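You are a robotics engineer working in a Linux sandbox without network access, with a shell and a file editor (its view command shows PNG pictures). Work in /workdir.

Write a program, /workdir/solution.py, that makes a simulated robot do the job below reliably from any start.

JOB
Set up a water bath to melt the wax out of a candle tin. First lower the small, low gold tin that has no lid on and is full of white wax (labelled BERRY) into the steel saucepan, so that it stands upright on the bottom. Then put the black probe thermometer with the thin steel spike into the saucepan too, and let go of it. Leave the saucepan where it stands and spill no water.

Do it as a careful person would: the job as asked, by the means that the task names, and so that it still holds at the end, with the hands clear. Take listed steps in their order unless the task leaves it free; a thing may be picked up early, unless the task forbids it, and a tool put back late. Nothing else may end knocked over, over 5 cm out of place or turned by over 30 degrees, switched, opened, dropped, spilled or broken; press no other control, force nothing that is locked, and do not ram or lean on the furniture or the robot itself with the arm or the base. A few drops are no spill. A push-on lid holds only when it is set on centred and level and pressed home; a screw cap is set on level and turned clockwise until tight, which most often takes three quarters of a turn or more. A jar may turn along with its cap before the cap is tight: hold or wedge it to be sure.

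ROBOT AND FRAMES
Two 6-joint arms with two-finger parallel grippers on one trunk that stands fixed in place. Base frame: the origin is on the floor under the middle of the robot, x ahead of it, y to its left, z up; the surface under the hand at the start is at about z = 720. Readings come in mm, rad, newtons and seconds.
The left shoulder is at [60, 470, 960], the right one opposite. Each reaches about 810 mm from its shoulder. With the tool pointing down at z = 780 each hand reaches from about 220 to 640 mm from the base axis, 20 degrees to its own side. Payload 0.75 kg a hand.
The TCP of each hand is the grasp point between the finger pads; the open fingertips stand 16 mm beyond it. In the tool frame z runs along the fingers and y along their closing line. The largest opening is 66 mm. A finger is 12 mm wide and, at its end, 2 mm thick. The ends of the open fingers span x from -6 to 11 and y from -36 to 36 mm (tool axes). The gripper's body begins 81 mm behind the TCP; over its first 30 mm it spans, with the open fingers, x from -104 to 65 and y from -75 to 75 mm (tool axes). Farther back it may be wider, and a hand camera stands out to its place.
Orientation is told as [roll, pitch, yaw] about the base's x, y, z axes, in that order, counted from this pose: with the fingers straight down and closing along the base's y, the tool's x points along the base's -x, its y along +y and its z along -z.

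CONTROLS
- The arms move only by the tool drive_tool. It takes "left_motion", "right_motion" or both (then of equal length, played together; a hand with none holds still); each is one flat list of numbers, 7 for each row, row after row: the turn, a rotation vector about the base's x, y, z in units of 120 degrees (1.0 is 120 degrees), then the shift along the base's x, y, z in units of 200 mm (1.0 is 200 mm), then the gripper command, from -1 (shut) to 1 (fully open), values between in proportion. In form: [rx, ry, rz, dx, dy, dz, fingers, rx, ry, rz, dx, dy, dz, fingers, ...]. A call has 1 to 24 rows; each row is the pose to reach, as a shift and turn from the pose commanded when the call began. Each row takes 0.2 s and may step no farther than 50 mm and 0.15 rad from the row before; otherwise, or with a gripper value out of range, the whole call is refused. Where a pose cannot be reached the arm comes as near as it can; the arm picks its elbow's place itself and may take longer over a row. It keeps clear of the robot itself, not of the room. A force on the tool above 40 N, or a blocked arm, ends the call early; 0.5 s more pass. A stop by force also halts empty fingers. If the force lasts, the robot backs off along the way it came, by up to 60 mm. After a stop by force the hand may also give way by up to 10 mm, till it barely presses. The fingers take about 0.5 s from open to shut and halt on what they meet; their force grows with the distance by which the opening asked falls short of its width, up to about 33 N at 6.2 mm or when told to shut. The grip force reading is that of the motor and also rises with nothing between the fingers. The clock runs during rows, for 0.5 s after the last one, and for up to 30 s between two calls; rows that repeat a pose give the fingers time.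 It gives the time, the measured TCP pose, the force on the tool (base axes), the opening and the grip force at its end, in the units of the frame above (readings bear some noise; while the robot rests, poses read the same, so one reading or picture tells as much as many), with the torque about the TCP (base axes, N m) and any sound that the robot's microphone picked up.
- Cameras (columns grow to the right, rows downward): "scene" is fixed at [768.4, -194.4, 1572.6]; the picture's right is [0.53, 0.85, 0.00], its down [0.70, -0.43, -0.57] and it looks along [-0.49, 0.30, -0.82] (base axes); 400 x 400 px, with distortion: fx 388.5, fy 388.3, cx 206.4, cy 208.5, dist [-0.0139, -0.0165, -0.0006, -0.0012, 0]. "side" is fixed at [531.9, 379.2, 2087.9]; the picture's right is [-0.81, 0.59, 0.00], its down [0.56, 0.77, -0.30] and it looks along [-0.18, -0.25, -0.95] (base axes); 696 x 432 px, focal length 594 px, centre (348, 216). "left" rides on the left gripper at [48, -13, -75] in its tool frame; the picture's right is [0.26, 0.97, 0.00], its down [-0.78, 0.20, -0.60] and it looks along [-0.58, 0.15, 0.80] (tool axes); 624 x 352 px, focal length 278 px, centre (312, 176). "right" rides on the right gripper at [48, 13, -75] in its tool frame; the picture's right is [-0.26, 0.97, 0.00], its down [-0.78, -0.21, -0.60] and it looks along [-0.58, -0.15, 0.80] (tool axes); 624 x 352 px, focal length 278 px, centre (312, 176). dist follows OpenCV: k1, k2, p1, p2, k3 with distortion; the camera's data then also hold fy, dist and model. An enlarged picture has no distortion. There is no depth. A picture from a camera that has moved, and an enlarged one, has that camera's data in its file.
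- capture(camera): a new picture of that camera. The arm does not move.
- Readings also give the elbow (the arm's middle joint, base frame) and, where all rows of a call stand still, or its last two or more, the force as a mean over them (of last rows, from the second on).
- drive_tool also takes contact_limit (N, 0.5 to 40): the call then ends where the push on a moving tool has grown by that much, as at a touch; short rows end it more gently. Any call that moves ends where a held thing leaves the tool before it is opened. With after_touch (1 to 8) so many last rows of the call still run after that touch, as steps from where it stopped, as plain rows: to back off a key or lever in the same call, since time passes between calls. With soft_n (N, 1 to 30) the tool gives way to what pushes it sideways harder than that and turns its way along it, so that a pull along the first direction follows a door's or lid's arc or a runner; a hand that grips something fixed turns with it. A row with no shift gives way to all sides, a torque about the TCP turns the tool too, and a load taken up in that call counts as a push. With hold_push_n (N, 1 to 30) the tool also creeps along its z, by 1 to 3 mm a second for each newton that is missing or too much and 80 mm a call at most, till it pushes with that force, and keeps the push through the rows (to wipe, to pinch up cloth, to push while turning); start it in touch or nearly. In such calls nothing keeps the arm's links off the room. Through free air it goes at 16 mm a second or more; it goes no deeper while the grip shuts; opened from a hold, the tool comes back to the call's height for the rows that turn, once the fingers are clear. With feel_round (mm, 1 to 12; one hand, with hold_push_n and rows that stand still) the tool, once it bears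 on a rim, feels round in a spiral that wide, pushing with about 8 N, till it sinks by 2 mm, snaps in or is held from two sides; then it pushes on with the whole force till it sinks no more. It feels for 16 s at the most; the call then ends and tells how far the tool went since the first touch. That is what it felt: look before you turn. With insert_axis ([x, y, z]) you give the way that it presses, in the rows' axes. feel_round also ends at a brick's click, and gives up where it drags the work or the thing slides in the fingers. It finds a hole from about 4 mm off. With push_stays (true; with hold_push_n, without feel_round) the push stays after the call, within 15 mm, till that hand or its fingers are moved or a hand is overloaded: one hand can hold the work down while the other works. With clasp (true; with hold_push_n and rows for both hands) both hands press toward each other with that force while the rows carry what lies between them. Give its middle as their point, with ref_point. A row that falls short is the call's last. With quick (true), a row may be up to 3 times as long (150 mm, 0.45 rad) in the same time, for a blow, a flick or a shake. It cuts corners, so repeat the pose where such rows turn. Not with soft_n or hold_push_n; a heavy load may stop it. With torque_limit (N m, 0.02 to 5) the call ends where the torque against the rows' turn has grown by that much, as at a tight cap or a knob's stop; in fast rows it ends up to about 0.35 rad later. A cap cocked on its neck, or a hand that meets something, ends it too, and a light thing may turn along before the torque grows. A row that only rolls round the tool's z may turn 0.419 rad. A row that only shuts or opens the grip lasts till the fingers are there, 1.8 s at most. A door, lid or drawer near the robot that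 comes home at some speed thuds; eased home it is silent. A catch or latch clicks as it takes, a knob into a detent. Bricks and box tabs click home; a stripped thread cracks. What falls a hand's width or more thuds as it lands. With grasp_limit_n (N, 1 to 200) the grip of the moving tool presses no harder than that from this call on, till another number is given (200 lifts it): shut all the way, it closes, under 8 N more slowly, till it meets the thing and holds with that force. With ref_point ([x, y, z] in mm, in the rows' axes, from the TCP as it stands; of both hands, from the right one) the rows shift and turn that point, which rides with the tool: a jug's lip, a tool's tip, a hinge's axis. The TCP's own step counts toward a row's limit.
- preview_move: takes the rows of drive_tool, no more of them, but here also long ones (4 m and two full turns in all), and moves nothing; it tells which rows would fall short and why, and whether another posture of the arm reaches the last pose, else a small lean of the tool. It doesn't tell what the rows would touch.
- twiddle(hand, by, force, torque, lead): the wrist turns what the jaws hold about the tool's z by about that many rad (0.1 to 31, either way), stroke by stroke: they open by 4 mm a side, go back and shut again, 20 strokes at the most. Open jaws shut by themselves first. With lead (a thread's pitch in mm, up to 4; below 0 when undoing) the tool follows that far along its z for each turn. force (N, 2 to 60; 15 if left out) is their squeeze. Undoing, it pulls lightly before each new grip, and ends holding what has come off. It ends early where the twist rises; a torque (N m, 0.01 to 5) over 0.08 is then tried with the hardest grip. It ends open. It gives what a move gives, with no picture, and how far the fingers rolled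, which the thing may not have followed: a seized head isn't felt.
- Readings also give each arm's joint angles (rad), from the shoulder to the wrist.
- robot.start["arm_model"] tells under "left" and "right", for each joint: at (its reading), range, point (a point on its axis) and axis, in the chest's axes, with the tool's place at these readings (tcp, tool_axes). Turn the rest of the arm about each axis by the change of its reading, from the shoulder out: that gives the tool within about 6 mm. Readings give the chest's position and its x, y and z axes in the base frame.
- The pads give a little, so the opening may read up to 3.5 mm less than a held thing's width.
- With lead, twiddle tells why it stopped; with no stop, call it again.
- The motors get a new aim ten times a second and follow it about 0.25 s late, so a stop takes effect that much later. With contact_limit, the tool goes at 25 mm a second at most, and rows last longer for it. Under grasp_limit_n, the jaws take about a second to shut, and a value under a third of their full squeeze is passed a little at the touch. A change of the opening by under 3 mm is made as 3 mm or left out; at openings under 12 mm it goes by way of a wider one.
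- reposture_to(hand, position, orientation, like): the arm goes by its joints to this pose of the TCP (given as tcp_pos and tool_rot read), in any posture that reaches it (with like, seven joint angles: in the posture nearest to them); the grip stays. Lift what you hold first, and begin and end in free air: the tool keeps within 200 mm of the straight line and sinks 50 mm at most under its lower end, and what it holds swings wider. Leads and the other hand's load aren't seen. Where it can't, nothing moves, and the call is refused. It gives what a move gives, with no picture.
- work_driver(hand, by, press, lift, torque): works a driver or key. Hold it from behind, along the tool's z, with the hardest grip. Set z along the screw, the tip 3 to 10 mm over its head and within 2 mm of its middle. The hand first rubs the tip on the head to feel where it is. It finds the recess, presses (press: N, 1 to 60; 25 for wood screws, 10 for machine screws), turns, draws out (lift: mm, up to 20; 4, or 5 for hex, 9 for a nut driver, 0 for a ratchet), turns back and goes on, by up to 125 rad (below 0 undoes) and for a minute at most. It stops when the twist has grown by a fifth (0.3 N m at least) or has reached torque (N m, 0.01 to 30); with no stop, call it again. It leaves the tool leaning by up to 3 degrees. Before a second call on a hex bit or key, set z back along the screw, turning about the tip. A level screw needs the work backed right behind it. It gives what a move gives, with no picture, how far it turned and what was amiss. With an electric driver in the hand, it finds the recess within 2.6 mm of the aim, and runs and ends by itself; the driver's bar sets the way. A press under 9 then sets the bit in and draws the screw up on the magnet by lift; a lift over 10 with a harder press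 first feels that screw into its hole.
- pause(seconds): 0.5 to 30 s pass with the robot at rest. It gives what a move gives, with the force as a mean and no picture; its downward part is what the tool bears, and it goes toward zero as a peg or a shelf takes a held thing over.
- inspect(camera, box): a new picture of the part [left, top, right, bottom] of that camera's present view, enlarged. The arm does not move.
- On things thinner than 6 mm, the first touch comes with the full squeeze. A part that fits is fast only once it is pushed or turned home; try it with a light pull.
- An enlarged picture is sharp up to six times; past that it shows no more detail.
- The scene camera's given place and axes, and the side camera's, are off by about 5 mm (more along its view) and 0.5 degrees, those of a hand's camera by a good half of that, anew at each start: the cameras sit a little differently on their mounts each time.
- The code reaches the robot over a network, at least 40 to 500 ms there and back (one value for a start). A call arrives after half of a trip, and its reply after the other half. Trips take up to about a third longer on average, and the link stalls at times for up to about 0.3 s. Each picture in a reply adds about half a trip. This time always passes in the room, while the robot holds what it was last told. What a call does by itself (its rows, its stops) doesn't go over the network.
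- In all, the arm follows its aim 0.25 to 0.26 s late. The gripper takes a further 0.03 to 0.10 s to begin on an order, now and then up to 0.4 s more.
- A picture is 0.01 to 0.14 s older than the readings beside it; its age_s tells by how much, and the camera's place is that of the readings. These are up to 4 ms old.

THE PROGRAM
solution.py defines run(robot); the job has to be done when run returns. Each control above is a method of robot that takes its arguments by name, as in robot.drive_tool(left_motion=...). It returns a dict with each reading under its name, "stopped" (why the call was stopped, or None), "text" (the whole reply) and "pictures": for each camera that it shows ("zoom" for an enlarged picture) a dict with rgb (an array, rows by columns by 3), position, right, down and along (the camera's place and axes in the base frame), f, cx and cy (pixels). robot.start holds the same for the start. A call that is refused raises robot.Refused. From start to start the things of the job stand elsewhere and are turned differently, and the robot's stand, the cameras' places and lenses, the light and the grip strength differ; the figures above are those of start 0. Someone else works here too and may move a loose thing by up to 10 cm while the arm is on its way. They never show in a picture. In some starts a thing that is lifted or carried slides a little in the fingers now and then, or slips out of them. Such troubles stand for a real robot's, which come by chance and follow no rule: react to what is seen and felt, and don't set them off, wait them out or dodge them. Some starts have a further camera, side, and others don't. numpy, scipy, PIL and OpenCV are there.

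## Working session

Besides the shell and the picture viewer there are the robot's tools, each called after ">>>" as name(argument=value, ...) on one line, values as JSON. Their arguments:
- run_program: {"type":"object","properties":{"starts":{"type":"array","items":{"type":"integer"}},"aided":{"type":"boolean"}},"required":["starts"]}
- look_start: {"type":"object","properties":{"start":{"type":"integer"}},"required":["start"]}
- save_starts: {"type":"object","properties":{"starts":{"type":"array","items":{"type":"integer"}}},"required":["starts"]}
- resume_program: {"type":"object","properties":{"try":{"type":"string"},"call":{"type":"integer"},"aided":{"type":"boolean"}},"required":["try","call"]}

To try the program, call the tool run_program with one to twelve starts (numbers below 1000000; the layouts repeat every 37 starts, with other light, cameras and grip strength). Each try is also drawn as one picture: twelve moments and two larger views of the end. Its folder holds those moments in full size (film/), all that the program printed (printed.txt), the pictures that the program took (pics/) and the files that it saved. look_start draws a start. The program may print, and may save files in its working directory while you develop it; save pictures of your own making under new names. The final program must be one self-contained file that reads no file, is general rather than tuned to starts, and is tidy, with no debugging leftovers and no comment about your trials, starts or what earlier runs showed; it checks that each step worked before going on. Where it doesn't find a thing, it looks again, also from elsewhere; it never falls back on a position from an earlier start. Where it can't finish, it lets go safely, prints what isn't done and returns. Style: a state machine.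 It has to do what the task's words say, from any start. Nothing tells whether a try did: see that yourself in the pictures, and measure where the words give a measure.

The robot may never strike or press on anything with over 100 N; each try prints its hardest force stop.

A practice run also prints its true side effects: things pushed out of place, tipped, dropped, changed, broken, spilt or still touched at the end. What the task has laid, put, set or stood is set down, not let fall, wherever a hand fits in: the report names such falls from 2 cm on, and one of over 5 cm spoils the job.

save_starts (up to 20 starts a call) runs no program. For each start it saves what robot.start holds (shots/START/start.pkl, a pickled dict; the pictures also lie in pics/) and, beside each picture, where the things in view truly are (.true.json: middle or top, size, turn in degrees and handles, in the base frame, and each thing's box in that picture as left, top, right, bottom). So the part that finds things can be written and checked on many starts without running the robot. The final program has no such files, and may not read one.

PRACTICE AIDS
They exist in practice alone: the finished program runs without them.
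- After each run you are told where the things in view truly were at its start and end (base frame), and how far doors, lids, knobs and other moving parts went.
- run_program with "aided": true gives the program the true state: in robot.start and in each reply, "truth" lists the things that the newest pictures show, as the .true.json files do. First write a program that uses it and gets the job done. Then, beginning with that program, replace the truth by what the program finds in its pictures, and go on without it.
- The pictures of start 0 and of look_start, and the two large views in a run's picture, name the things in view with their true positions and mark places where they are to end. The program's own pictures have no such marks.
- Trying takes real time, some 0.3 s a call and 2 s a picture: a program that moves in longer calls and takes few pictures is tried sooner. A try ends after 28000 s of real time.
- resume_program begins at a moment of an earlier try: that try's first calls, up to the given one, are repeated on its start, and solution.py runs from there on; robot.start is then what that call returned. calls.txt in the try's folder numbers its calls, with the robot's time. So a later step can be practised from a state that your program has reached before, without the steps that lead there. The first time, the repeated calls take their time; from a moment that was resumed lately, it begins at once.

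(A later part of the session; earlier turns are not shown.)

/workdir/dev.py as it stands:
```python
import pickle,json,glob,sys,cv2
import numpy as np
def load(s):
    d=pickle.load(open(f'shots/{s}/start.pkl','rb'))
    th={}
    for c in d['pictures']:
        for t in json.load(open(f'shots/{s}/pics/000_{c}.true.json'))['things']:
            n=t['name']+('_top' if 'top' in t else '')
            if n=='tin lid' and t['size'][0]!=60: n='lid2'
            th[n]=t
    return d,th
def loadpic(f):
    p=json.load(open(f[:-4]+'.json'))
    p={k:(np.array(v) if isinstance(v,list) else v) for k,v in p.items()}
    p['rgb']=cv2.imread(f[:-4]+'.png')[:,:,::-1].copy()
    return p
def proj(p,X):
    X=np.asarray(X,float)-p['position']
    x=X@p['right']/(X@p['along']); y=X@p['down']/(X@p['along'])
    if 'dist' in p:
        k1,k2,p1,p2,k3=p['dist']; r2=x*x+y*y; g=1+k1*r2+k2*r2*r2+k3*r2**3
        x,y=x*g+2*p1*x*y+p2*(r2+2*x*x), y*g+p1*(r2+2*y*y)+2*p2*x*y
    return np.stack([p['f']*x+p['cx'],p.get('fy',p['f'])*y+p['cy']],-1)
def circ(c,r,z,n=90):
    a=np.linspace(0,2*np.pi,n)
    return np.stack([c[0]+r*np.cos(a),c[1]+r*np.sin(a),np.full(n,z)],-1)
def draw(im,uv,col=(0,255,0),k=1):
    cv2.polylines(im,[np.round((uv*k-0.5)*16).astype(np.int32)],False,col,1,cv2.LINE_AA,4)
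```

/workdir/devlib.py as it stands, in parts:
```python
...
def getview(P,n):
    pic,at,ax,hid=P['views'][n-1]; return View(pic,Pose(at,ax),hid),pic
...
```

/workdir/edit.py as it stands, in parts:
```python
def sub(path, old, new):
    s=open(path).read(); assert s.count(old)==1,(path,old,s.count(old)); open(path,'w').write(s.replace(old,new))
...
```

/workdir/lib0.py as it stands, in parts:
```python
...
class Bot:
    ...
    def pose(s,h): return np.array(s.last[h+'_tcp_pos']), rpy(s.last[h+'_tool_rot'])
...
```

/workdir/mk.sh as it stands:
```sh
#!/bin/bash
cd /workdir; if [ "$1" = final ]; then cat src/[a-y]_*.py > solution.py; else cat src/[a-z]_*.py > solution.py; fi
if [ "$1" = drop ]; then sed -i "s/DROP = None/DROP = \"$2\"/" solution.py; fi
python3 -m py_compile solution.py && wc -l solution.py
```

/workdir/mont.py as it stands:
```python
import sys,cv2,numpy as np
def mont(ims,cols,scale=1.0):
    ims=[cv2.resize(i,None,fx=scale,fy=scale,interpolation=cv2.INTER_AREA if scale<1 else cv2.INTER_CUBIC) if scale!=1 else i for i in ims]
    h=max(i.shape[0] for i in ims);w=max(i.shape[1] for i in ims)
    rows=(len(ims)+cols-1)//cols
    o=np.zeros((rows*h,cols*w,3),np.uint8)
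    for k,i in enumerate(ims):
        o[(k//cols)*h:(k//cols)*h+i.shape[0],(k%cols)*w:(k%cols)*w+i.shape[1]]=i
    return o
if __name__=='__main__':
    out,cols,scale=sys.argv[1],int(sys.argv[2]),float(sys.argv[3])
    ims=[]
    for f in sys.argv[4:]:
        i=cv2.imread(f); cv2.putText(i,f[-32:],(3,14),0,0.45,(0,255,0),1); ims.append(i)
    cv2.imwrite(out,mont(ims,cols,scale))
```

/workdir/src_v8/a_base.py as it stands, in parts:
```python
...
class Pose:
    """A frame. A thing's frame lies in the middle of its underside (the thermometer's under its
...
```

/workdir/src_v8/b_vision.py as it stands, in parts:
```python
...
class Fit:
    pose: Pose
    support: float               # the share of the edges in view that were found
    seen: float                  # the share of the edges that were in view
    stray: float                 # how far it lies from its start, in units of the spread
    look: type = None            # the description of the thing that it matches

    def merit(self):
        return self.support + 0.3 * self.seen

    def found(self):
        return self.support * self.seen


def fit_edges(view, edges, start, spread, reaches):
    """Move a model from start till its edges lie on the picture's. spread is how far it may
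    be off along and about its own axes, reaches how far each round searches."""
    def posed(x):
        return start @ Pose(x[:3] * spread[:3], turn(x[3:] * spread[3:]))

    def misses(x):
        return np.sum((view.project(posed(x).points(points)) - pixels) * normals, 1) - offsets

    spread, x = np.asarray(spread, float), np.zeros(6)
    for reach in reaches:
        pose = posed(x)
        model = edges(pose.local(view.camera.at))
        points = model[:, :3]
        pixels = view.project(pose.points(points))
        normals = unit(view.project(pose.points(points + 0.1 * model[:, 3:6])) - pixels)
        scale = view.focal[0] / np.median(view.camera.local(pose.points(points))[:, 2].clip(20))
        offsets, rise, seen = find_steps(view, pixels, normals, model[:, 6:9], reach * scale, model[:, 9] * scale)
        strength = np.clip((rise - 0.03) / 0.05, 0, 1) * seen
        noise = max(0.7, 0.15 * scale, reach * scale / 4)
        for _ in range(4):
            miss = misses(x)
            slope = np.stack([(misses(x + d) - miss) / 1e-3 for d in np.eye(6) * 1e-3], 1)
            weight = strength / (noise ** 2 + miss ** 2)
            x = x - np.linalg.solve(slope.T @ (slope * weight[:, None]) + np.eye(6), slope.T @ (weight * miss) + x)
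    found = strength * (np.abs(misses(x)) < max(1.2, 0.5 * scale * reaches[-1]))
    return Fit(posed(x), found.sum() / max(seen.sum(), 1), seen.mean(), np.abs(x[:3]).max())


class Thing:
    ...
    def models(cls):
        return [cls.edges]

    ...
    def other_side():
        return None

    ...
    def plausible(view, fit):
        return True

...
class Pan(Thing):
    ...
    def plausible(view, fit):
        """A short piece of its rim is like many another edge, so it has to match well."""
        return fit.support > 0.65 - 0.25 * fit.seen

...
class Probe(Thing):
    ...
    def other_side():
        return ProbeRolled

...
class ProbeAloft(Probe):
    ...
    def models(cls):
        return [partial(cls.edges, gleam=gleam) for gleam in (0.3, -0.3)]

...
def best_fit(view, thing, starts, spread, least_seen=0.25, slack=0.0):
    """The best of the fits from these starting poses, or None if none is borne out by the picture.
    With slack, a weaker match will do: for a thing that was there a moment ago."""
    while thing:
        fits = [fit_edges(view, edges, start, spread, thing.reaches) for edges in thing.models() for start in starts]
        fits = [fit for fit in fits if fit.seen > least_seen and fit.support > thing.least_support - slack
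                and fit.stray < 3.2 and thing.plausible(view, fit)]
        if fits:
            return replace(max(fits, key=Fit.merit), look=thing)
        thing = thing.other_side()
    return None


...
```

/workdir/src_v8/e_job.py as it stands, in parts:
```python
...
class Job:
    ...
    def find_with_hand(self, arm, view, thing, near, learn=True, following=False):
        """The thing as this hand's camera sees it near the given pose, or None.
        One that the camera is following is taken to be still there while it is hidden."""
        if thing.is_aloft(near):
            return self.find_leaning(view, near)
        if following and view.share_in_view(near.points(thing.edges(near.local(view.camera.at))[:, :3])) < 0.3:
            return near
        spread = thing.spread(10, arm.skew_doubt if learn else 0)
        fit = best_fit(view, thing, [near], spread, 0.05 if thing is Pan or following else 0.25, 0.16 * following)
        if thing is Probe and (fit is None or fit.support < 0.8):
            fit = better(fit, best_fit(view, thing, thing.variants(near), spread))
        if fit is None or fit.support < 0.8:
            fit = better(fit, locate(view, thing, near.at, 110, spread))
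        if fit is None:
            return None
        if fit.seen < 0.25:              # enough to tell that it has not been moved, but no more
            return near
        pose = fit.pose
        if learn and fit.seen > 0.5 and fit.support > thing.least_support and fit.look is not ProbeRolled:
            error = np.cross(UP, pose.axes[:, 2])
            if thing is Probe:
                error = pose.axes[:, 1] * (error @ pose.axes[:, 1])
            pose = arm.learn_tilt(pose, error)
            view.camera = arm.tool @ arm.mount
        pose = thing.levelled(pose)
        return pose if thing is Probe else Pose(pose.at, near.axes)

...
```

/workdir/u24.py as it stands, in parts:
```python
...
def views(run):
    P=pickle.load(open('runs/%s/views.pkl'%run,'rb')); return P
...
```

```bash
cd /workdir && cat lg.sh edit.py devlib.py res.py; ls runs | tail -15; grep -n -E "==|fit" runs/032_start103/log.txt | sed -n 1,140p | cut -c1-170
```

```text
#!/bin/bash
sed 's/  */ /g; s/\[ /[/g; s/\. / /g; s/\.\]/]/g; s/ \]/]/g' /workdir/runs/$1/log.txt | cut -c1-175
def sub(path, old, new):
    s=open(path).read(); assert s.count(old)==1,(path,old,s.count(old)); open(path,'w').write(s.replace(old,new))
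def between(path,a,b,new):
    s=open(path).read(); assert s.count(a)==1,(path,a,s.count(a)); i=s.index(a); j=s.index(b,i); open(path,'w').write(s[:i]+new+s[j:])
A,B,C,D,E,Z=['/workdir/src/'+n+'.py' for n in 'a_base b_vision c_arm d_plan e_job z_dev'.split()]
import pickle,glob,cv2,numpy as np,time
from dev import load,loadpic
from mont import mont
np.set_printoptions(precision=1,suppress=True,linewidth=170)
src=''.join(open(f).read() for f in sorted(glob.glob('/workdir/src/[a-y]_*.py')))
exec(compile(src,'src','exec'))
def overlay(pic,view,thing,pose,col=(0,255,0),im=None):
    im=np.ascontiguousarray(pic['rgb'][:,:,::-1]).copy() if im is None else im
    m=thing.edges(pose.local(view.camera.at))
    for u in view.project(pose.points(m[:,:3])):
        if np.all(np.abs(u)<5000): cv2.circle(im,tuple(np.round(u*16).astype(int)),12,col,-1,cv2.LINE_AA,4)
    return im
def truepose(th,thing):
    if thing is Pan: t=th['saucepan_top']; return Pose(np.array([*t['top'][:2],720.]),yawed(t['yaw']*DEG))
    if thing is Tin: t=th['candle tin']; return Pose(np.array([*t['centre'][:2],720.]),np.eye(3))
    t=th['probe thermometer']; R=yawed(t['yaw']*DEG); return Pose(np.array([*t['centre'][:2],720.])-R[:,0]*(96.5-PROBE_GRIP),R)
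def tdict(L):
    th={}
    for t in L:
        n=t['name']+('_top' if 'top' in t else '')
        th[n]=t
    return th
def getview(P,n):
    pic,at,ax,hid=P['views'][n-1]; return View(pic,Pose(at,ax),hid),pic
def rawview(run,name,opening=66.0):
    """hand picture of a clean run, with the mount calibrated; tilt is not corrected"""
    side=name.split('_')[1]; pic=loadpic('/workdir/runs/%s/pics/%s.png'%(run,name)); sg=1 if side=='right' else -1
    nom=Pose(np.array([48,13*sg,-75.]),np.array([[-0.26*sg,0.97,0],[-0.78,-0.205*sg,-0.6],[-0.58,-0.15*sg,0.8]]).T); u,_,vt=np.linalg.svd(nom.axes); nom.axes=u@vt
    m=true_mount(loadpic('/workdir/runs/%s/pics/000_%s.png'%(run,side)),nom,66.0)
    tool=camera_of(pic)@nom.inverse()
    return View(pic,tool@m,[tool.points(s) for s in finger_solids(opening)]),pic,tool,m
def level(view,tool,m,fit):
    e=np.cross(UP,fit.pose.axes[:,2]); t=Pose(tool.at,turn(-e)@tool.axes); view.camera=t@m
    return Pose(tool.at+turn(-e)@(fit.pose.at-tool.at),np.eye(3))
import sys,glob,re
# brief digest of a batch of runs
for d in sorted(glob.glob('/workdir/runs/%s_start*'%sys.argv[1]),key=lambda x:int(x.split('start')[-1])):
    L=open(d+'/log.txt').read().split('\n'); out=[]
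    for l in L:
        if l.startswith('=='):
            w=l.split(); out.append({'survey':'S','plan':'','view_pan':'V','approach':' A'+(w[3][0]+w[4][0] if len(w)>4 else ''),'grasp':'G','bring':'B','set_down':'D','release':'R','check_pan':'C','finish':' F'}.get(w[1],' <'+w[1]+'>'))
        elif re.search(r'op [\d.]+ \S',l): out.append(' !'+re.split(r'op [\d.]+ ',l)[1][:28]+'! ')
    print(d.split('start')[-1],''.join(out),'|',open(d+'/printed.txt').read().strip().replace('\n',' ')[:70] if 'Done' not in open(d+'/printed.txt').read() else '')
027_start73
028_start67
029_start71
030_start67
031_start67
032_start101
032_start102
032_start103
032_start104
032_start105
032_start106
032_start107
032_start108
032_start109
032_start110
1:== survey t0
2:  fit o004 sauce ok sup 0.93 seen 1.00 [415.1 236.6 720. ] d [-1.9 -0.4  0. ] n [0. 0.] yaw 0
3:  fit o005 candl ok sup 0.95 seen 1.00 [ 532.4 -111.3  720. ] d [-0.1  1.2  0. ] n [0. 0.] yaw 0
4:  fit o006 therm ok sup 0.85 seen 1.00 [ 339.8 -102.8  720. ] d [-0.2 -0.8  0. ] n [0. 0.] yaw -96
5:== plan t0
7:== approach t6 right candle tin cost 6.0 src [ 532.4 -111.3  720. ] hold [ 0.9  0.  26.1] [  0. -10.   0.] place [300.  20. 720.] 15 skew [0. 0. 0.]
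10:  fit o008 candl ok sup 0.88 seen 1.00 [ 536.  -115.2  718.4] d [ 3.6 -3.9 -1.6] n [0. 0.] yaw 30
13:  fit o009 candl ok sup 0.92 seen 1.00 [ 535.1 -114.6  719.2] d [-0.9  0.5  0.7] n [1.8 0.3] yaw 30
15:  fit o010 candl ok sup 0.90 seen 1.00 [ 538.8 -114.   718.8] d [ 0.8  0.2 -0.7] n [-0.5  0.2] yaw 30
17:  fit o011 candl ok sup 0.97 seen 0.99 [ 538. -114.  719.] d [-0.3 -0.1  0.2] n [0. 0.] yaw 30
21:  fit o012 candl ok sup 0.99 seen 0.84 [ 537.9 -113.9  718.8] d [-0.   0.1 -0.2] n [0. 0.] yaw 30
22:== grasp t18 right candle tin cost 6.0 src [ 537.9 -113.9  718.8] hold [ 0.9  0.  26.1] [  0. -10.   0.] place [300.  20. 720.] 15 skew [-0.5 -1.4  0. ]
26:  fit o013 candl ok sup 0.99 seen 0.77 [ 538.8 -115.2  737.8] d [  2.4   1.2 -11.3] n [-1.3 -0.3] yaw 30
27:  fit o013 candl ok sup 0.99 seen 0.77 [ 538.8 -115.2  737.8] d [ 2.5  1.2 -4.4] n [-1.3 -0.3] yaw 30
28:  fit o013 candl ok sup 0.99 seen 0.77 [ 538.9 -115.2  737.7] d [  2.5   1.3 -11.4] n [-1.4 -0.3] yaw 30
29:== bring t21 right candle tin cost 6.0 src [ 537.9 -113.9  718.8] hold [ 1.1  0.  36.2] [ 0.3 -8.4 -0.3] place [300.  20. 720.] 15 skew [-0.5 -1.4  0. ]
33:  fit o014 candl ok sup 0.99 seen 0.76 [301.1  25.7 774.2] d [ 0.2 -0.  -0.1] n [-1.3 -1.8] yaw 15
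34:  fit o014 candl ok sup 0.99 seen 0.76 [301.1  25.7 774.2] d [ 0.2 -0.   6.9] n [-1.3 -1.8] yaw 15
35:  fit o014 candl ok sup 0.97 seen 0.73 [300.5  25.7 774.6] d [-0.3 -0.   0.3] n [-2.7 -0.6] yaw 15
36:== set_down t27 right candle tin cost 6.0 src [ 537.9 -113.9  718.8] hold [ 0.9  0.2 36.3] [ 0.2 -8.4 -0.3] place [300.   20.  718.8] 15 skew [-0.5 -1.4  0. ]
39:  fit o015 candl ok sup 0.96 seen 0.77 [300.6  17.8 725.7] d [-0.2 -0.1  0.2] n [-0.   0.8] yaw 15
40:  fit o015 candl ok sup 0.96 seen 0.77 [300.6  17.8 725.6] d [-0.1 -0.1  7.1] n [-0.1  0.8] yaw 15
41:  fit o015 candl ok sup 0.96 seen 0.77 [300.7  17.9 725.6] d [-0.  -0.1  0.1] n [-0.1  0.8] yaw 15
48:== release t34 right candle tin cost 6.0 src [ 537.9 -113.9  718.8] hold [ 1.1 -0.1 36.1] [ 0.6 -8.4 -0.3] place [300.   20.  718.8] 15 skew [-0.5 -1.4  0. ]
52:  fit o016 candl ok sup 0.91 seen 1.00 [300.9  20.1 717.1] d [-0.6 -0.6  0.2] n [0. 0.] yaw 15
53:== plan t39 right candle tin cost 6.0 src [ 537.9 -113.9  718.8] hold [ 1.1 -0.1 36.1] [ 0.6 -8.4 -0.3] place [300.   20.  718.8] 15 skew [-0.5 -1.4  0. ]
56:== view_pan t44 left candle tin cost 1.0 src [300.9  20.1 717.1] hold [ 4.   0.  25.5] [0. 5. 0.] place [394.3 224.6 726. ] 30 skew [0. 0. 0.]
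59:  fit o017 sauce ok sup 0.75 seen 0.76 [411.2 235.2 721.3] d [-3.9 -1.4  1.3] n [1.6 1.2] yaw -90
60:  fit o017 sauce ok sup 0.75 seen 0.76 [411.2 235.2 721.3] d [-3.9 -1.4  1.3] n [1.6 1.2] yaw -0
61:== plan t48 left candle tin cost 1.0 src [300.9  20.1 717.1] hold [ 4.   0.  25.5] [0. 5. 0.] place [394.3 224.6 726. ] 30 skew [ 2.  -0.5  0. ]
62:== approach t48 left candle tin cost 0.8 src [300.9  20.1 717.1] hold [ 4.   0.  25.5] [0. 5. 0.] place [396.3 251.5 729.2] -30 skew [ 2.  -0.5  0. ]
65:  fit o018 candl ok sup 0.89 seen 1.00 [297.8  24.9 723.3] d [-3.   4.8  6.2] n [0. 0.] yaw -75
67:  fit o019 candl ok sup 0.84 seen 1.00 [297.   24.6 720.9] d [-0.9 -0.3 -2.5] n [0.5 1. ] yaw -75
70:  fit o020 candl ok sup 0.86 seen 1.00 [298.1  25.1 719.4] d [ 0.3 -1.1 -1.5] n [-0.9  0.5] yaw -75
73:  fit o021 candl ok sup 0.87 seen 0.98 [297.4  25.5 719.3] d [ 0.3 -0.1 -0.2] n [0. 0.] yaw -75
77:  fit o022 candl ok sup 0.86 seen 0.81 [297.9  25.  719.1] d [ 0.5 -0.5 -0.1] n [0. 0.] yaw -75
78:== grasp t61 left candle tin cost 0.8 src [297.9  25.  719.1] hold [ 4.   0.  25.5] [0. 5. 0.] place [396.3 251.5 729.2] -30 skew [2.3 1.  0. ]
82:  fit o023 candl ok sup 0.90 seen 0.71 [295.4  27.2 751.3] d [ 0.1 -0.1 -0.2] n [ 0.3 -0.5] yaw -75
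83:  fit o023 candl ok sup 0.90 seen 0.71 [295.5  27.1 751.2] d [ 0.1 -0.2  6.8] n [ 0.3 -0.5] yaw -75
84:  fit o023 candl ok sup 0.94 seen 0.68 [295.6  27.  751.2] d [ 0.3 -0.3 -0.2] n [-1.9  0.8] yaw -75
85:== bring t65 left candle tin cost 0.8 src [297.9  25.  719.1] hold [ 3.1 -0.1 23.7] [0.  5.4 0.3] place [396.3 251.5 729.2] -30 skew [2.3 1.  0. ]
88:  fit o024 candl ok sup 0.90 seen 0.72 [405.2 252.7 846.8] d [-0.4  0.2  0.3] n [1.  1.2] yaw -60
89:  fit o024 candl ok sup 0.88 seen 0.72 [405.2 252.6 846.7] d [-0.4  0.1  7.2] n [0.9 1.4] yaw -60
90:  fit o024 candl ok sup 0.94 seen 0.67 [405.6 252.5 846.6] d [0.  0.1 0.1] n [-3.1  2.1] yaw -60
91:  fit o024 sauce ok sup 0.89 seen 0.26 [417.6 240.  720.4] d [ 0.5  0.5 -2.8] n [-1.7  1.8] yaw -90
92:== set_down t68 left candle tin cost 0.8 src [297.9  25.  719.1] hold [ 3.4 -0.3 23.4] [1.1 5.  0.3] place [403.1 263.5 726.3] -60 skew [2.3 1.  0. ]
96:  fit o025 candl ok sup 0.96 seen 0.72 [403.7 263.9 731.7] d [ 0.6 -0.3 -0.5] n [-1.1 -0.9] yaw -60
97:  fit o025 candl ok sup 0.96 seen 0.72 [403.8 263.9 731.7] d [ 0.6 -0.3  6.5] n [-1.1 -0.8] yaw -60
98:  fit o025 candl ok sup 0.96 seen 0.72 [403.8 263.9 731.7] d [ 0.6 -0.3 -0.6] n [-1.1 -0.7] yaw -60
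103:== release t77 left candle tin cost 0.8 src [297.9  25.  719.1] hold [ 2.8 -0.  23.9] [-0.3  5.   0.3] place [403.1 263.5 726.3] -60 skew [2.3 1.  0. ]
107:== check_pan t82 left candle tin cost 0.8 src [297.9  25.  719.1] hold [ 2.8 -0.  23.9] [-0.3  5.   0.3] place [403.1 263.5 726.3] -60 skew [2.3 1.  0. ]
111:  fit o026 sauce ok sup 0.88 seen 0.79 [416.8 242.7 720.5] d [1.7 0.  0.2] n [ 0.8 -0.5] yaw -90
112:  fit o026 candl ok sup 0.94 seen 1.00 [404.6 264.7 726.5] d [ 0.  -0.4 -1. ] n [-0.2  0.4] yaw 0
113:== plan t85 left thermometer cost 0.8 src [297.9  25.  719.1] hold [ 2.8 -0.  23.9] [-0.3  5.   0.3] place [403.1 263.5 726.3] -60 skew [2.3 0.1 0. ]
114:== approach t85 left thermometer cost 5.9 src [ 339.8 -102.8  720. ] hold [-0.9 -0.9 21.6] [  4.9 -21.    0.9] place [369.5 198.3 796.5] 30 skew [2.3 0.1 0. ]
117:  fit o027 therm NO sup 0.81 seen 1.00 [ 348.4 -100.   719.2] d [ 8.6  2.8 -0.8] n [0. 0.] yaw -95
118:  fit o027 therm ok sup 0.87 seen 1.00 [347.5 -98.2 722.1] d [7.7 4.7 2.1] n [0. 0.] yaw -95
120:  fit o028 therm ok sup 0.84 seen 0.96 [ 347.  -101.3  719. ] d [-0.5 -3.1 -3.1] n [0.1 1. ] yaw -96
122:  fit o029 therm ok sup 0.76 seen 1.00 [346.1 -97.8 721. ] d [-1.   1.9  2.5] n [-0.1 -1.4] yaw -95
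123:  fit o029 therm ok sup 0.79 seen 1.00 [346.2 -97.9 720.9] d [-0.9  1.8  2.3] n [-0.1 -1.3] yaw -95
124:  fit o029 therm ok sup 0.76 seen 1.00 [346.1 -97.8 721. ] d [-1.   1.9  2.5] n [-0.1 -1.4] yaw -95
129:  fit o030 therm ok sup 0.70 seen 1.00 [345.3 -98.9 721.4] d [-0.7  0.1  0. ] n [0. 0.] yaw -95
130:  fit o030 therm ok sup 0.70 seen 1.00 [345.3 -98.9 721.4] d [-0.7  0.1  0. ] n [0. 0.] yaw -95
131:  fit o030 therm ok sup 0.72 seen 1.00 [345.4 -98.4 721.6] d [-0.6  0.5  0.3] n [0. 0.] yaw -95
132:== grasp t98 left thermometer cost 5.9 src [345.3 -98.9 721.4] hold [-0.9 -0.9 21.6] [  4.9 -21.    0.9] place [369.5 198.3 796.5] 30 skew [ 2.1 -0.3 -0. ]
136:  fit o031 therm NO sup 0.08 seen 0.15 [ 345.5 -101.2  753.8] d [-0.3 -2.   0.9] n [ 0.2 -1.9] yaw -95
137:  fit o031 therm NO sup 0.03 seen 0.29 [345.9 -99.1 747. ] d [ 0.1  0.1 -3.2] n [0.4 0. ] yaw -95
138:  fit o031 therm NO sup 0.25 seen 0.10 [345.9 -98.6 752.8] d [ 0.1  0.6 -0.2] n [ -0.7 -10.9] yaw -95
139:== lost t104 left thermometer cost 5.9 src [345.3 -98.9 721.4] hold [-3.1 -1.  21.4] [  5.1 -21.4   1. ] place [369.5 198.3 796.5] 30 skew [ 2.1 -0.3 -0. ]
143:== search t108 left thermometer cost 5.9 src [345.3 -98.9 721.4] hold [-3.1 -1.  21.4] [  5.1 -21.4   1. ] place [369.5 198.3 796.5] 30 skew [ 2.1 -0.3 -0. ]
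145:== survey t112 left thermometer cost 5.9 src [345.3 -98.9 721.4] hold [-3.1 -1.  21.4] [  5.1 -21.4   1. ] place [369.5 198.3 796.5] 30 skew [ 2.1 -0.3 -0. ]
146:  fit o033 therm ok sup 0.69 seen 0.98 [370.7 -92.7 720. ] d [-1.3 -0.7  0. ] n [0. 0.] yaw -95
147:== plan t112 left thermometer cost 5.9 src [345.3 -98.9 721.4] hold [-3.1 -1.  21.4] [  5.1 -21.4   1. ] place [369.5 198.3 796.5] 30 skew [ 2.1 -0.3 -0. ]
148:== approach t112 right thermometer cost 6.8 src [370.7 -92.7 720. ] hold [ 1.7  0.  19.1] [ 0. -7.  0.] place [300. -40. 720.] -15 skew [-0.5 -1.4  0. ]
151:  fit o035 therm ok sup 0.83 seen 1.00 [375.8 -94.4 716.8] d [ 5.1 -1.8 -3.2] n [0. 0.] yaw -97
155:  fit o036 therm ok sup 0.57 seen 0.94 [375.7 -96.  714.9] d [-0.1 -1.6 -1.9] n [0.3 2.8] yaw -96
156:  fit o036 therm ok sup 0.81 seen 0.92 [375.8 -95.9 714.9] d [-0.  -1.5 -1.8] n [0.3 2.6] yaw -96
159:  fit o037 therm ok sup 0.57 seen 0.96 [376.  -96.8 716.9] d [ 0.2 -1.3  2. ] n [0.3 2.8] yaw -96
160:  fit o037 therm ok sup 0.81 seen 0.92 [379.1 -87.  731.8] d [ 3.3  8.5 16.9] n [-1.1 -8.8] yaw -98
165:  fit o038 therm ok sup 0.55 seen 1.00 [375.3 -97.  716. ] d [ -3.6  -8.5 -15.7] n [0. 0.] yaw -97
166:  fit o038 therm ok sup 0.75 seen 1.00 [375.2 -97.1 715.7] d [ -3.7  -8.6 -16.1] n [0. 0.] yaw -97
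167:  fit o038 therm ok sup 0.76 seen 1.00 [375.4 -96.8 716.3] d [ -3.5  -4.3 -15.4] n [0. 0.] yaw -97
170:== plan t138 right thermometer cost 6.8 src [375.2 -97.1 715.7] hold [ 1.7  0.  19.1] [ 0. -7.  0.] place [300. -40. 720.] -15 skew [-0.5 -1.4  0. ]
171:== approach t138 right thermometer cost 7.4 src [375.2 -97.1 715.7] hold [ 1.7  0.  19.1] [ 0. -7.  0.] place [300. -40. 720.] -15 skew [-0.5 -1.4  0. ]
175:  fit o039 therm ok sup 0.81 seen 1.00 [376.  -94.2 716.5] d [0.8 2.9 0.9] n [0. 0.] yaw -97
180:  fit o040 therm ok sup 0.57 seen 0.95 [375.  -96.8 714.2] d [-1.  -2.6 -2.4] n [0.3 3. ] yaw -96
181:  fit o040 therm ok sup 0.81 seen 0.93 [375.  -96.8 714.2] d [-1.  -2.6 -2.4] n [0.3 3. ] yaw -96
184:  fit o041 therm ok sup 0.54 seen 0.96 [375.8 -96.8 716.5] d [ 0.7 -0.5  2.4] n [0.3 2.7] yaw -96
185:  fit o041 therm ok sup 0.83 seen 0.92 [378.9 -87.  731.6] d [ 3.8  9.3 17.4] n [-1.1 -8.8] yaw -98
190:  fit o042 therm ok sup 0.52 seen 1.00 [375.1 -96.6 716.2] d [ -3.6  -8.1 -15.2] n [0. 0.] yaw -97
191:  fit o042 therm ok sup 0.77 seen 1.00 [374.9 -96.8 715.7] d [ -3.7  -8.3 -15.7] n [0. 0.] yaw -97
192:  fit o042 therm ok sup 0.77 seen 1.00 [374.5 -97.4 714.4] d [ -4.2  -4.8 -17.1] n [0. 0.] yaw -97
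195:== plan t160 right thermometer cost 7.4 src [374.9 -96.8 715.7] hold [ 1.7  0.  19.1] [ 0. -7.  0.] place [300. -40. 720.] -15 skew [-0.5 -1.4  0. ]
196:== approach t160 right thermometer cost 8.9 src [374.9 -96.8 715.7] hold [ 1.7  0.  19.1] [ 0. -7.  0.] place [300. -40. 720.] -15 skew [-0.5 -1.4  0. ]
200:  fit o043 therm ok sup 0.82 seen 1.00 [376.2 -94.4 716.4] d [1.3 2.5 0.7] n [0. 0.] yaw -97
204:  fit o044 therm ok sup 0.56 seen 0.94 [375.8 -96.5 715.1] d [-0.4 -2.2 -1.3] n [0.4 3.4] yaw -96
205:  fit o044 therm ok sup 0.82 seen 0.92 [375.9 -96.3 714.8] d [-0.4 -2.  -1.5] n [0.3 2.8] yaw -96
210:  fit o045 therm ok sup 0.54 seen 0.96 [376.  -97.6 716.5] d [ 0.1 -1.8  1.7] n [0.3 3. ] yaw -96
211:  fit o045 therm ok sup 0.83 seen 0.92 [379.3 -87.8 730.7] d [ 3.4  8.1 15.9] n [-1.  -8.1] yaw -98
216:  fit o046 therm ok sup 0.56 seen 1.00 [375.6 -96.9 715.9] d [ -3.5  -7.7 -14.7] n [0. 0.] yaw -97
217:  fit o046 therm ok sup 0.76 seen 1.00 [375.4 -97.1 715.3] d [ -3.7  -7.9 -15.3] n [0. 0.] yaw -97
218:  fit o046 therm ok sup 0.76 seen 1.00 [375.1 -97.6 714. ] d [ -4.1  -4.4 -16.6] n [0. 0.] yaw -97
221:== plan t182 right thermometer cost 8.9 src [375.4 -97.1 715.3] hold [ 1.7  0.  19.1] [ 0. -7.  0.] place [300. -40. 720.] -15 skew [-0.5 -1.4  0. ]
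224:== approach t188 left thermometer cost 9.1 src [375.4 -97.1 715.3] hold [-0.8 -1.8 23.8] [  9.9 -20.9   1.8] place [369.5 198.3 796.5] 30 skew [ 2.1 -0.3 -0. ]
227:  fit o047 therm ok sup 0.80 seen 1.00 [379.  -89.9 721.1] d [3.6 7.2 5.8] n [0. 0.] yaw -94
228:  fit o047 therm ok sup 0.81 seen 1.00 [379.1 -90.  721.1] d [3.6 7.1 5.8] n [0. 0.] yaw -94
229:  fit o047 therm ok sup 0.80 seen 1.00 [379.1 -89.9 721.1] d [-4.4  1.2  5.8] n [0. 0.] yaw -94
232:  fit o048 therm ok sup 0.56 seen 0.95 [378.1 -90.7 719.2] d [-0.9 -0.8 -1.9] n [0.1 1.3] yaw -94
233:  fit o048 therm ok sup 0.88 seen 0.92 [374.3 -77.2 733.4] d [-4.7 12.7 12.2] n [-0.3 -5.9] yaw -92
236:  fit o049 therm ok sup 0.57 seen 1.00 [377.8 -89.2 721.6] d [  3.5 -10.9 -11.8] n [0.  0.3] yaw -94
237:  fit o049 therm ok sup 0.81 seen 1.00 [377.8 -89.1 721.6] d [  3.5 -10.9 -11.7] n [0.  0.3] yaw -94
242:  fit o050 therm ok sup 0.58 seen 1.00 [376.6 -88.4 721.7] d [-1.2  0.6  0.1] n [0. 0.] yaw -94
243:  fit o050 therm ok sup 0.78 seen 1.00 [376.6 -88.4 721.7] d [-1.2  0.7  0.1] n [0. 0.] yaw -94
244:  fit o050 therm ok sup 0.78 seen 1.00 [376.6 -88.4 721.7] d [-1.2  2.7  0.1] n [0. 0.] yaw -94
245:== grasp t205 left thermometer cost 9.1 src [376.6 -88.4 721.7] hold [-0.8 -1.8 23.8] [  9.9 -20.9   1.8] place [369.5 198.3 796.5] 30 skew [ 2.1 -0.3 -0. ]
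249:  fit o051 therm ok sup 0.73 seen 0.85 [376.  -89.5 756.3] d [ 0.7 -0.8  0.5] n [0.5 1. ] yaw -91
250:  fit o051 therm ok sup 0.73 seen 0.85 [376.  -89.5 756.3] d [ 0.7 -0.8  3.2] n [0.5 1. ] yaw -91
251:  fit o051 therm ok sup 0.56 seen 0.81 [373.8 -77.  759.7] d [-1.5 11.7  3.8] n [1.1 7.5] yaw -93
252:== bring t211 left thermometer cost 9.1 src [376.6 -88.4 721.7] hold [-2.5 -2.5 23.7] [  9.4 -19.6  -1.6] place [369.5 198.3 796.5] 30 skew [ 2.1 -0.3 -0. ]
255:  fit o052 therm ok sup 0.55 seen 0.85 [489.7 287.5 920.3] d [0.7 1.2 0.8] n [-18.3 -17.7] yaw -135
256:  fit o052 therm ok sup 0.56 seen 0.85 [489.7 287.4 920.2] d [0.7 1.2 3.6] n [-18.3 -17.8] yaw -135
257:  fit o052 therm ok sup 0.55 seen 0.85 [489.7 287.5 920.3] d [0.7 1.2 0.8] n [-18.2 -17.7] yaw -135
258:  fit o052 sauce ok sup 0.99 seen 0.33 [422.7 235.  718.2] d [ 3.1 -6.1 -3.2] n [-1.9  2.5] yaw -90
259:== set_down t216 left thermometer cost 9.1 src [376.6 -88.4 721.7] hold [-1.6 -2.2 23.5] [  9.3 -21.1  -1.9] place [474.2 276.  793.2] -135 skew [ 2.1 -0.3 -0. ]
263:  fit o053 therm NO sup 0.44 seen 0.85 [473.7 275.1 798.7] d [-0.2 -0.3 -0.8] n [-19.3 -19.4] yaw -135
264:  fit o053 therm NO sup 0.43 seen 0.85 [473.6 274.8 797.9] d [-0.4 -0.7  1.3] n [-19.  -19.2] yaw -135
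265:  fit o053 therm NO sup 0.45 seen 0.85 [473.5 274.7 797.9] d [-0.4 -0.7 -1.5] n [-19.  -19.1] yaw -136
269:== release t224 left thermometer cost 9.1 src [376.6 -88.4 721.7] hold [-1.6 -2.2 23.5] [  9.3 -21.1  -1.9] place [474.2 276.  793.2] -135 skew [ 2.1 -0.3 -0. ]
273:== check_pan t229 left thermometer cost 9.1 src [376.6 -88.4 721.7] hold [-1.6 -2.2 23.5] [  9.3 -21.1  -1.9] place [474.2 276.  793.2] -135 skew [ 2.1 -0.3 -0. ]
276:  fit o054 sauce ok sup 0.90 seen 0.80 [422.  237.6 720.6] d [ 2.2 -1.1  2.5] n [-1.2  0.5] yaw -90
277:  fit o054 candl ok sup 0.93 seen 1.00 [399.8 262.7 724.6] d [-2.8 -0.6 -2.8] n [1.5 1. ] yaw -0
278:  fit o054 therm ok sup 0.81 seen 1.00 [472.9 269.8 793.4] d [-0.7 -4.3 -7.8] n [-20.2 -19.8] yaw -136
279:== finish t231 left [] cost 9.1 src [376.6 -88.4 721.7] hold [-1.6 -2.2 23.5] [  9.3 -21.1  -1.9] place [474.2 276.  793.2] -135 skew [ 2.  1. -0.]
```

```bash
cd /workdir && cat > w1.py <<'E'
import glob,re,numpy as np
np.set_printoptions(precision=1,suppress=True,linewidth=170)
rows=[]
for f in sorted(glob.glob('runs/0[123]*_start*/log.txt')):
    state=None; pend=None
    for l in open(f):
        if l.startswith('=='): state=l.split()[1]; what=l.split()[4] if len(l.split())>4 else ''
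        m=re.match(r'\s+fit o\d+ sauce ok sup ([\d.]+) seen ([\d.]+) \[(.*?)\] d \[(.*?)\] n \[(.*?)\]',l)
        if m:
            sup,seen=float(m[1]),float(m[2]); at=np.array(m[3].split(),float); d=np.array(m[4].split(),float); n=np.radians(np.array(m[5].split(),float))
            top=at+np.append(n,0)*85
            if state=='bring' and (pend is None or pend[0]!=l.split()[1]): pend=(l.split()[1],what,sup,seen,top,at-d,np.degrees(n))
            elif state=='check_pan' and pend:
                rows.append((pend[3],pend[2],pend[1][:4],f.split('/')[1],np.linalg.norm((pend[4]-top)[:2]),np.linalg.norm((pend[5]-top)[:2]),pend[4][2]-top[2],pend[5][2]-top[2])); pend=None
rows.sort()
for r in rows:
    if r[0]<0.26: print('seen %.2f sup %.2f %s %s new %.1f old %.1f dz new %.1f old %.1f'%r)
for lo,hi in((0,.15),(.15,.2),(.2,.25),(.25,.3),(.3,.4),(.4,1)):
    R=[r for r in rows if lo<=r[0]<hi]
    if R: print(lo,hi,len(R),'new',np.percentile([r[4] for r in R],[50,90,100]),'old',np.percentile([r[5] for r in R],[50,90,100]))
E
python3 w1.py
```

```text
seen 0.15 sup 0.90 ther 016_start90 new 7.1 old 12.1 dz new 5.4 old 1.0
seen 0.17 sup 0.83 cand 012_start50 new 4.6 old 2.0 dz new 0.1 old -1.0
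seen 0.17 sup 1.00 ther 012_start48 new 1.4 old 3.2 dz new 1.2 old 2.5
seen 0.19 sup 0.87 cand 019_start124 new 6.8 old 0.6 dz new -1.9 old -2.2
seen 0.19 sup 1.00 cand 012_start59 new 3.2 old 5.2 dz new -2.0 old 0.8
seen 0.19 sup 1.00 cand 027_start73 new 2.4 old 6.7 dz new 3.7 old 3.6
seen 0.20 sup 0.86 cand 010_start44 new 2.0 old 8.4 dz new 3.6 old 3.8
seen 0.20 sup 0.92 ther 016_start88 new 18.3 old 8.5 dz new -5.7 old 0.1
seen 0.20 sup 0.93 cand 013_start44 new 3.2 old 7.5 dz new 4.0 old 4.4
seen 0.20 sup 0.94 cand 013_start86 new 2.2 old 6.8 dz new 7.0 old -0.4
seen 0.20 sup 0.94 cand 018_start100 new 3.5 old 7.1 dz new 0.1 old 2.4
seen 0.21 sup 0.66 ther 017_start40 new 3.9 old 4.2 dz new 2.1 old 1.6
seen 0.21 sup 0.84 cand 013_start87 new 4.6 old 1.8 dz new -1.2 old 0.1
seen 0.21 sup 0.84 cand 018_start115 new 3.1 old 3.2 dz new -1.7 old 1.3
seen 0.21 sup 0.85 cand 015_start96 new 3.0 old 7.9 dz new 0.8 old 3.1
seen 0.21 sup 0.89 cand 019_start121 new 3.2 old 5.2 dz new 3.4 old 5.3
seen 0.21 sup 0.89 ther 019_start124 new 0.4 old 2.1 dz new 4.7 old 0.2
seen 0.21 sup 0.93 cand 012_start49 new 1.7 old 6.0 dz new 6.8 old 1.7
seen 0.21 sup 0.94 cand 011_start44 new 3.2 old 7.8 dz new 3.7 old 4.3
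seen 0.22 sup 0.81 cand 018_start119 new 4.4 old 3.2 dz new 4.1 old 3.5
seen 0.22 sup 0.90 cand 018_start117 new 1.4 old 2.6 dz new 3.1 old 3.4
seen 0.22 sup 0.92 cand 018_start118 new 2.6 old 7.7 dz new 3.4 old 3.3
seen 0.22 sup 0.92 cand 019_start126 new 5.1 old 8.1 dz new 4.2 old 5.0
seen 0.22 sup 0.97 cand 011_start51 new 3.7 old 3.1 dz new -0.9 old 1.1
seen 0.22 sup 0.97 cand 012_start53 new 8.5 old 7.6 dz new 8.2 old 4.8
seen 0.22 sup 1.00 cand 021_start36 new 0.7 old 6.0 dz new 4.6 old 0.4
seen 0.23 sup 0.70 ther 032_start107 new 11.6 old 4.9 dz new -0.9 old 5.2
seen 0.23 sup 0.72 ther 018_start100 new 5.6 old 3.8 dz new 0.2 old 2.3
seen 0.23 sup 0.76 cand 015_start97 new 6.0 old 6.7 dz new -1.3 old -0.6
seen 0.23 sup 0.88 cand 032_start109 new 5.2 old 3.7 dz new -1.0 old 0.8
seen 0.23 sup 0.93 cand 012_start24 new 2.9 old 5.3 dz new -0.4 old 2.9
seen 0.23 sup 0.93 cand 016_start81 new 2.8 old 8.0 dz new 4.4 old 3.7
seen 0.23 sup 0.98 cand 019_start131 new 2.3 old 3.9 dz new -0.4 old 2.6
seen 0.23 sup 0.99 cand 016_start93 new 1.0 old 6.3 dz new 0.8 old 5.5
seen 0.24 sup 0.74 cand 013_start60 new 5.3 old 3.5 dz new -1.1 old -0.5
seen 0.24 sup 0.84 cand 015_start94 new 2.3 old 5.4 dz new -1.2 old 2.3
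seen 0.24 sup 0.88 ther 026_start67 new 6.6 old 4.1 dz new 0.4 old -1.8
seen 0.24 sup 0.91 cand 026_start67 new 3.4 old 3.6 dz new 1.2 old 6.9
seen 0.24 sup 0.93 ther 013_start57 new 1.8 old 4.8 dz new 1.1 old 3.3
seen 0.24 sup 0.94 ther 019_start128 new 2.8 old 3.6 dz new -1.2 old -1.9
seen 0.24 sup 0.99 cand 010_start47 new 3.0 old 5.0 dz new -0.3 old 2.4
seen 0.24 sup 1.00 cand 015_start86 new 2.5 old 6.6 dz new 0.1 old 0.6
seen 0.25 sup 0.60 ther 018_start112 new 1.9 old 4.5 dz new 1.0 old -1.3
seen 0.25 sup 0.88 ther 017_start55 new 9.6 old 4.1 dz new -2.3 old -0.2
seen 0.25 sup 0.88 ther 019_start129 new 6.9 old 5.3 dz new -1.4 old -1.0
seen 0.25 sup 0.90 ther 016_start93 new 0.6 old 4.7 dz new 0.4 old -0.9
seen 0.25 sup 0.91 cand 012_start60 new 3.5 old 1.9 dz new -2.2 old -0.3
seen 0.25 sup 0.91 cand 021_start28 new 5.7 old 2.3 dz new 0.0 old 5.0
seen 0.25 sup 0.93 cand 017_start61 new 1.8 old 4.9 dz new -0.2 old 2.5
seen 0.25 sup 0.95 ther 032_start105 new 1.6 old 4.4 dz new 0.3 old -2.5
seen 0.25 sup 0.97 ther 017_start98 new 1.0 old 3.4 dz new -1.7 old 1.6
0.15 0.2 6 new [3.9 7.  7.1] old [ 4.2  9.4 12.1]
0.2 0.25 36 new [ 3.1  6.3 18.3] old [5.3 7.9 8.5]
0.25 0.3 55 new [  3.4   7.  256.7] old [  5.9  11.9 245.8]
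0.3 0.4 93 new [2.5 5.5 7.9] old [ 4.5  8.6 14. ]
0.4 1 17 new [3.3 4.9 6.4] old [4.8 7.1 8.9]
```

```bash
cd /workdir && python3 - <<'E'
from edit import *
sub(B,'''    stray: float                 # how far it lies from its start, in units of the spread
''','''    stray: np.ndarray            # how far it is shifted and turned from its start, in units of the spread
''')
sub(B,'''        return self.support + 0.3 * self.seen
''','''        return self.support + 0.3 * self.seen - 0.004 * self.stray @ self.stray
''')
sub(B,"seen.mean(), np.abs(x[:3]).max())","seen.mean(), x)")
sub(B,"and fit.stray < 3.2 and","and np.abs(fit.stray[:3]).max() < 3.2 and")
sub(E,"        if fit.seen < 0.25:              # enough to tell that it has not been moved, but no more\n","        if fit.seen < (0.18 if thing is Pan else 0.25):      # enough to tell that it is still there, but no more\n")
E
cat > w2.py <<'E'
from devlib import *
import sys
from multiprocessing import Pool
def job(d):
    P=pickle.load(open(d+'/views.pkl','rb')); out=[]; n=0
    for vn,tn,starts,spread,g,ok in P['calls']:
        if not ok or (len(starts)<2 and tn in('Pan','Tin')): continue
        thing=globals()[tn]; view,pic=getview(P,vn); starts=[Pose(*s) for s in starts]
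        fits=[]
        while thing and not fits:
            fits=[fit_edges(view,e,s,spread,thing.reaches) for e in thing.models() for s in starts]
            fits=[f for f in fits if f.seen>0.25 and f.support>thing.least_support and np.abs(f.stray[:3]).max()<3.2 and thing.plausible(view,f)]
            look=thing; thing=thing.other_side()
        if not fits: continue
        n+=1
        a=max(fits,key=lambda f:f.support+0.3*f.seen); b=max(fits,key=Fit.merit)
        if np.linalg.norm(a.pose.at-b.pose.at)>2.5: out.append('%s o%03d %s old %.2f %.2f %s x%s new %.2f %.2f %s x%s'%(d[5:],vn,look.__name__,a.support,a.seen,a.pose.at,a.stray,b.support,b.seen,b.pose.at,b.stray))
    return n,out
if __name__=='__main__':
    ds=[d for p in sys.argv[1:] for d in sorted(glob.glob('runs/%s_start*'%p)) if glob.glob(d+'/views.pkl')]
    R=Pool(4).map(job,ds); print(sum(r[0] for r in R),'calls')
    for r in R:
        for l in r[1]: print(l)
E
nproc; time OMP_NUM_THREADS=1 python3 w2.py 032 031 029 027
```

```text
2
510 calls
032_start103 o037 ProbeRolled old 0.81 0.92 [379.1 -87.  731.8] x[-0.6  0.2  1.7  0.   5.2 -0.3] new 0.78 0.94 [376.  -96.8 717. ] x[ 0.1  0.   0.2  0.  -1.6 -0. ]
032_start103 o037 ProbeRolled old 0.81 0.92 [379.1 -87.  731.8] x[-0.6  0.2  1.7  0.   5.2 -0.3] new 0.79 0.94 [376.  -96.8 717.1] x[-0.2  0.   0.2  0.  -1.7 -0. ]
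032_start103 o041 ProbeRolled old 0.83 0.92 [378.9 -87.  731.6] x[-0.6  0.2  1.7  0.   5.2 -0.3] new 0.75 0.94 [375.8 -96.7 716.6] x[ 0.   0.1  0.2  0.  -1.5 -0. ]
032_start103 o041 ProbeRolled old 0.83 0.92 [378.9 -87.  731.6] x[-0.6  0.2  1.7  0.   5.2 -0.3] new 0.77 0.93 [375.7 -94.9 714.3] x[ 0.2  0.   0.   0.   1.7 -0.1]
032_start103 o045 ProbeRolled old 0.83 0.92 [379.3 -87.8 730.7] x[-0.6  0.2  1.6  0.   4.8 -0.3] new 0.73 0.94 [376.  -97.6 716.5] x[ 0.1  0.   0.2  0.  -1.7 -0. ]
032_start103 o045 ProbeRolled old 0.83 0.92 [379.3 -87.8 730.7] x[-0.6  0.2  1.6  0.   4.8 -0.3] new 0.76 0.94 [376.  -95.4 714.5] x[ 0.3 -0.  -0.   0.   1.9 -0.2]
032_start103 o048 ProbeRolled old 0.86 0.92 [374.1 -76.8 733.9] x[-0.9 -0.4  1.3  0.   4.   0.3] new 0.82 0.93 [378.1 -90.7 719.2] x[ 0.1 -0.1 -0.2  0.  -0.9 -0.1]
032_start103 o048 ProbeRolled old 0.88 0.92 [374.3 -77.2 733.4] x[-1.2 -0.4  1.2  0.   4.   0.3] new 0.84 0.94 [378.2 -90.9 719.1] x[-0.3 -0.1 -0.2  0.  -0.9 -0.1]
032_start107 o023 ProbeAloft old 0.60 0.99 [321.3   0.5 780.8] x[-0.7  0.2  0.8  0.   1.4  0.7] new 0.61 0.96 [326.2   0.2 779.2] x[ 0.4  0.   0.3  0.  -0.6 -0.8]
real	0m33.451s
user	1m1.735s
sys	0m0.576s
```

```bash
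cd /workdir && cp -r src src_v9 && ./mk.sh
```

```text
1631 solution.py
```

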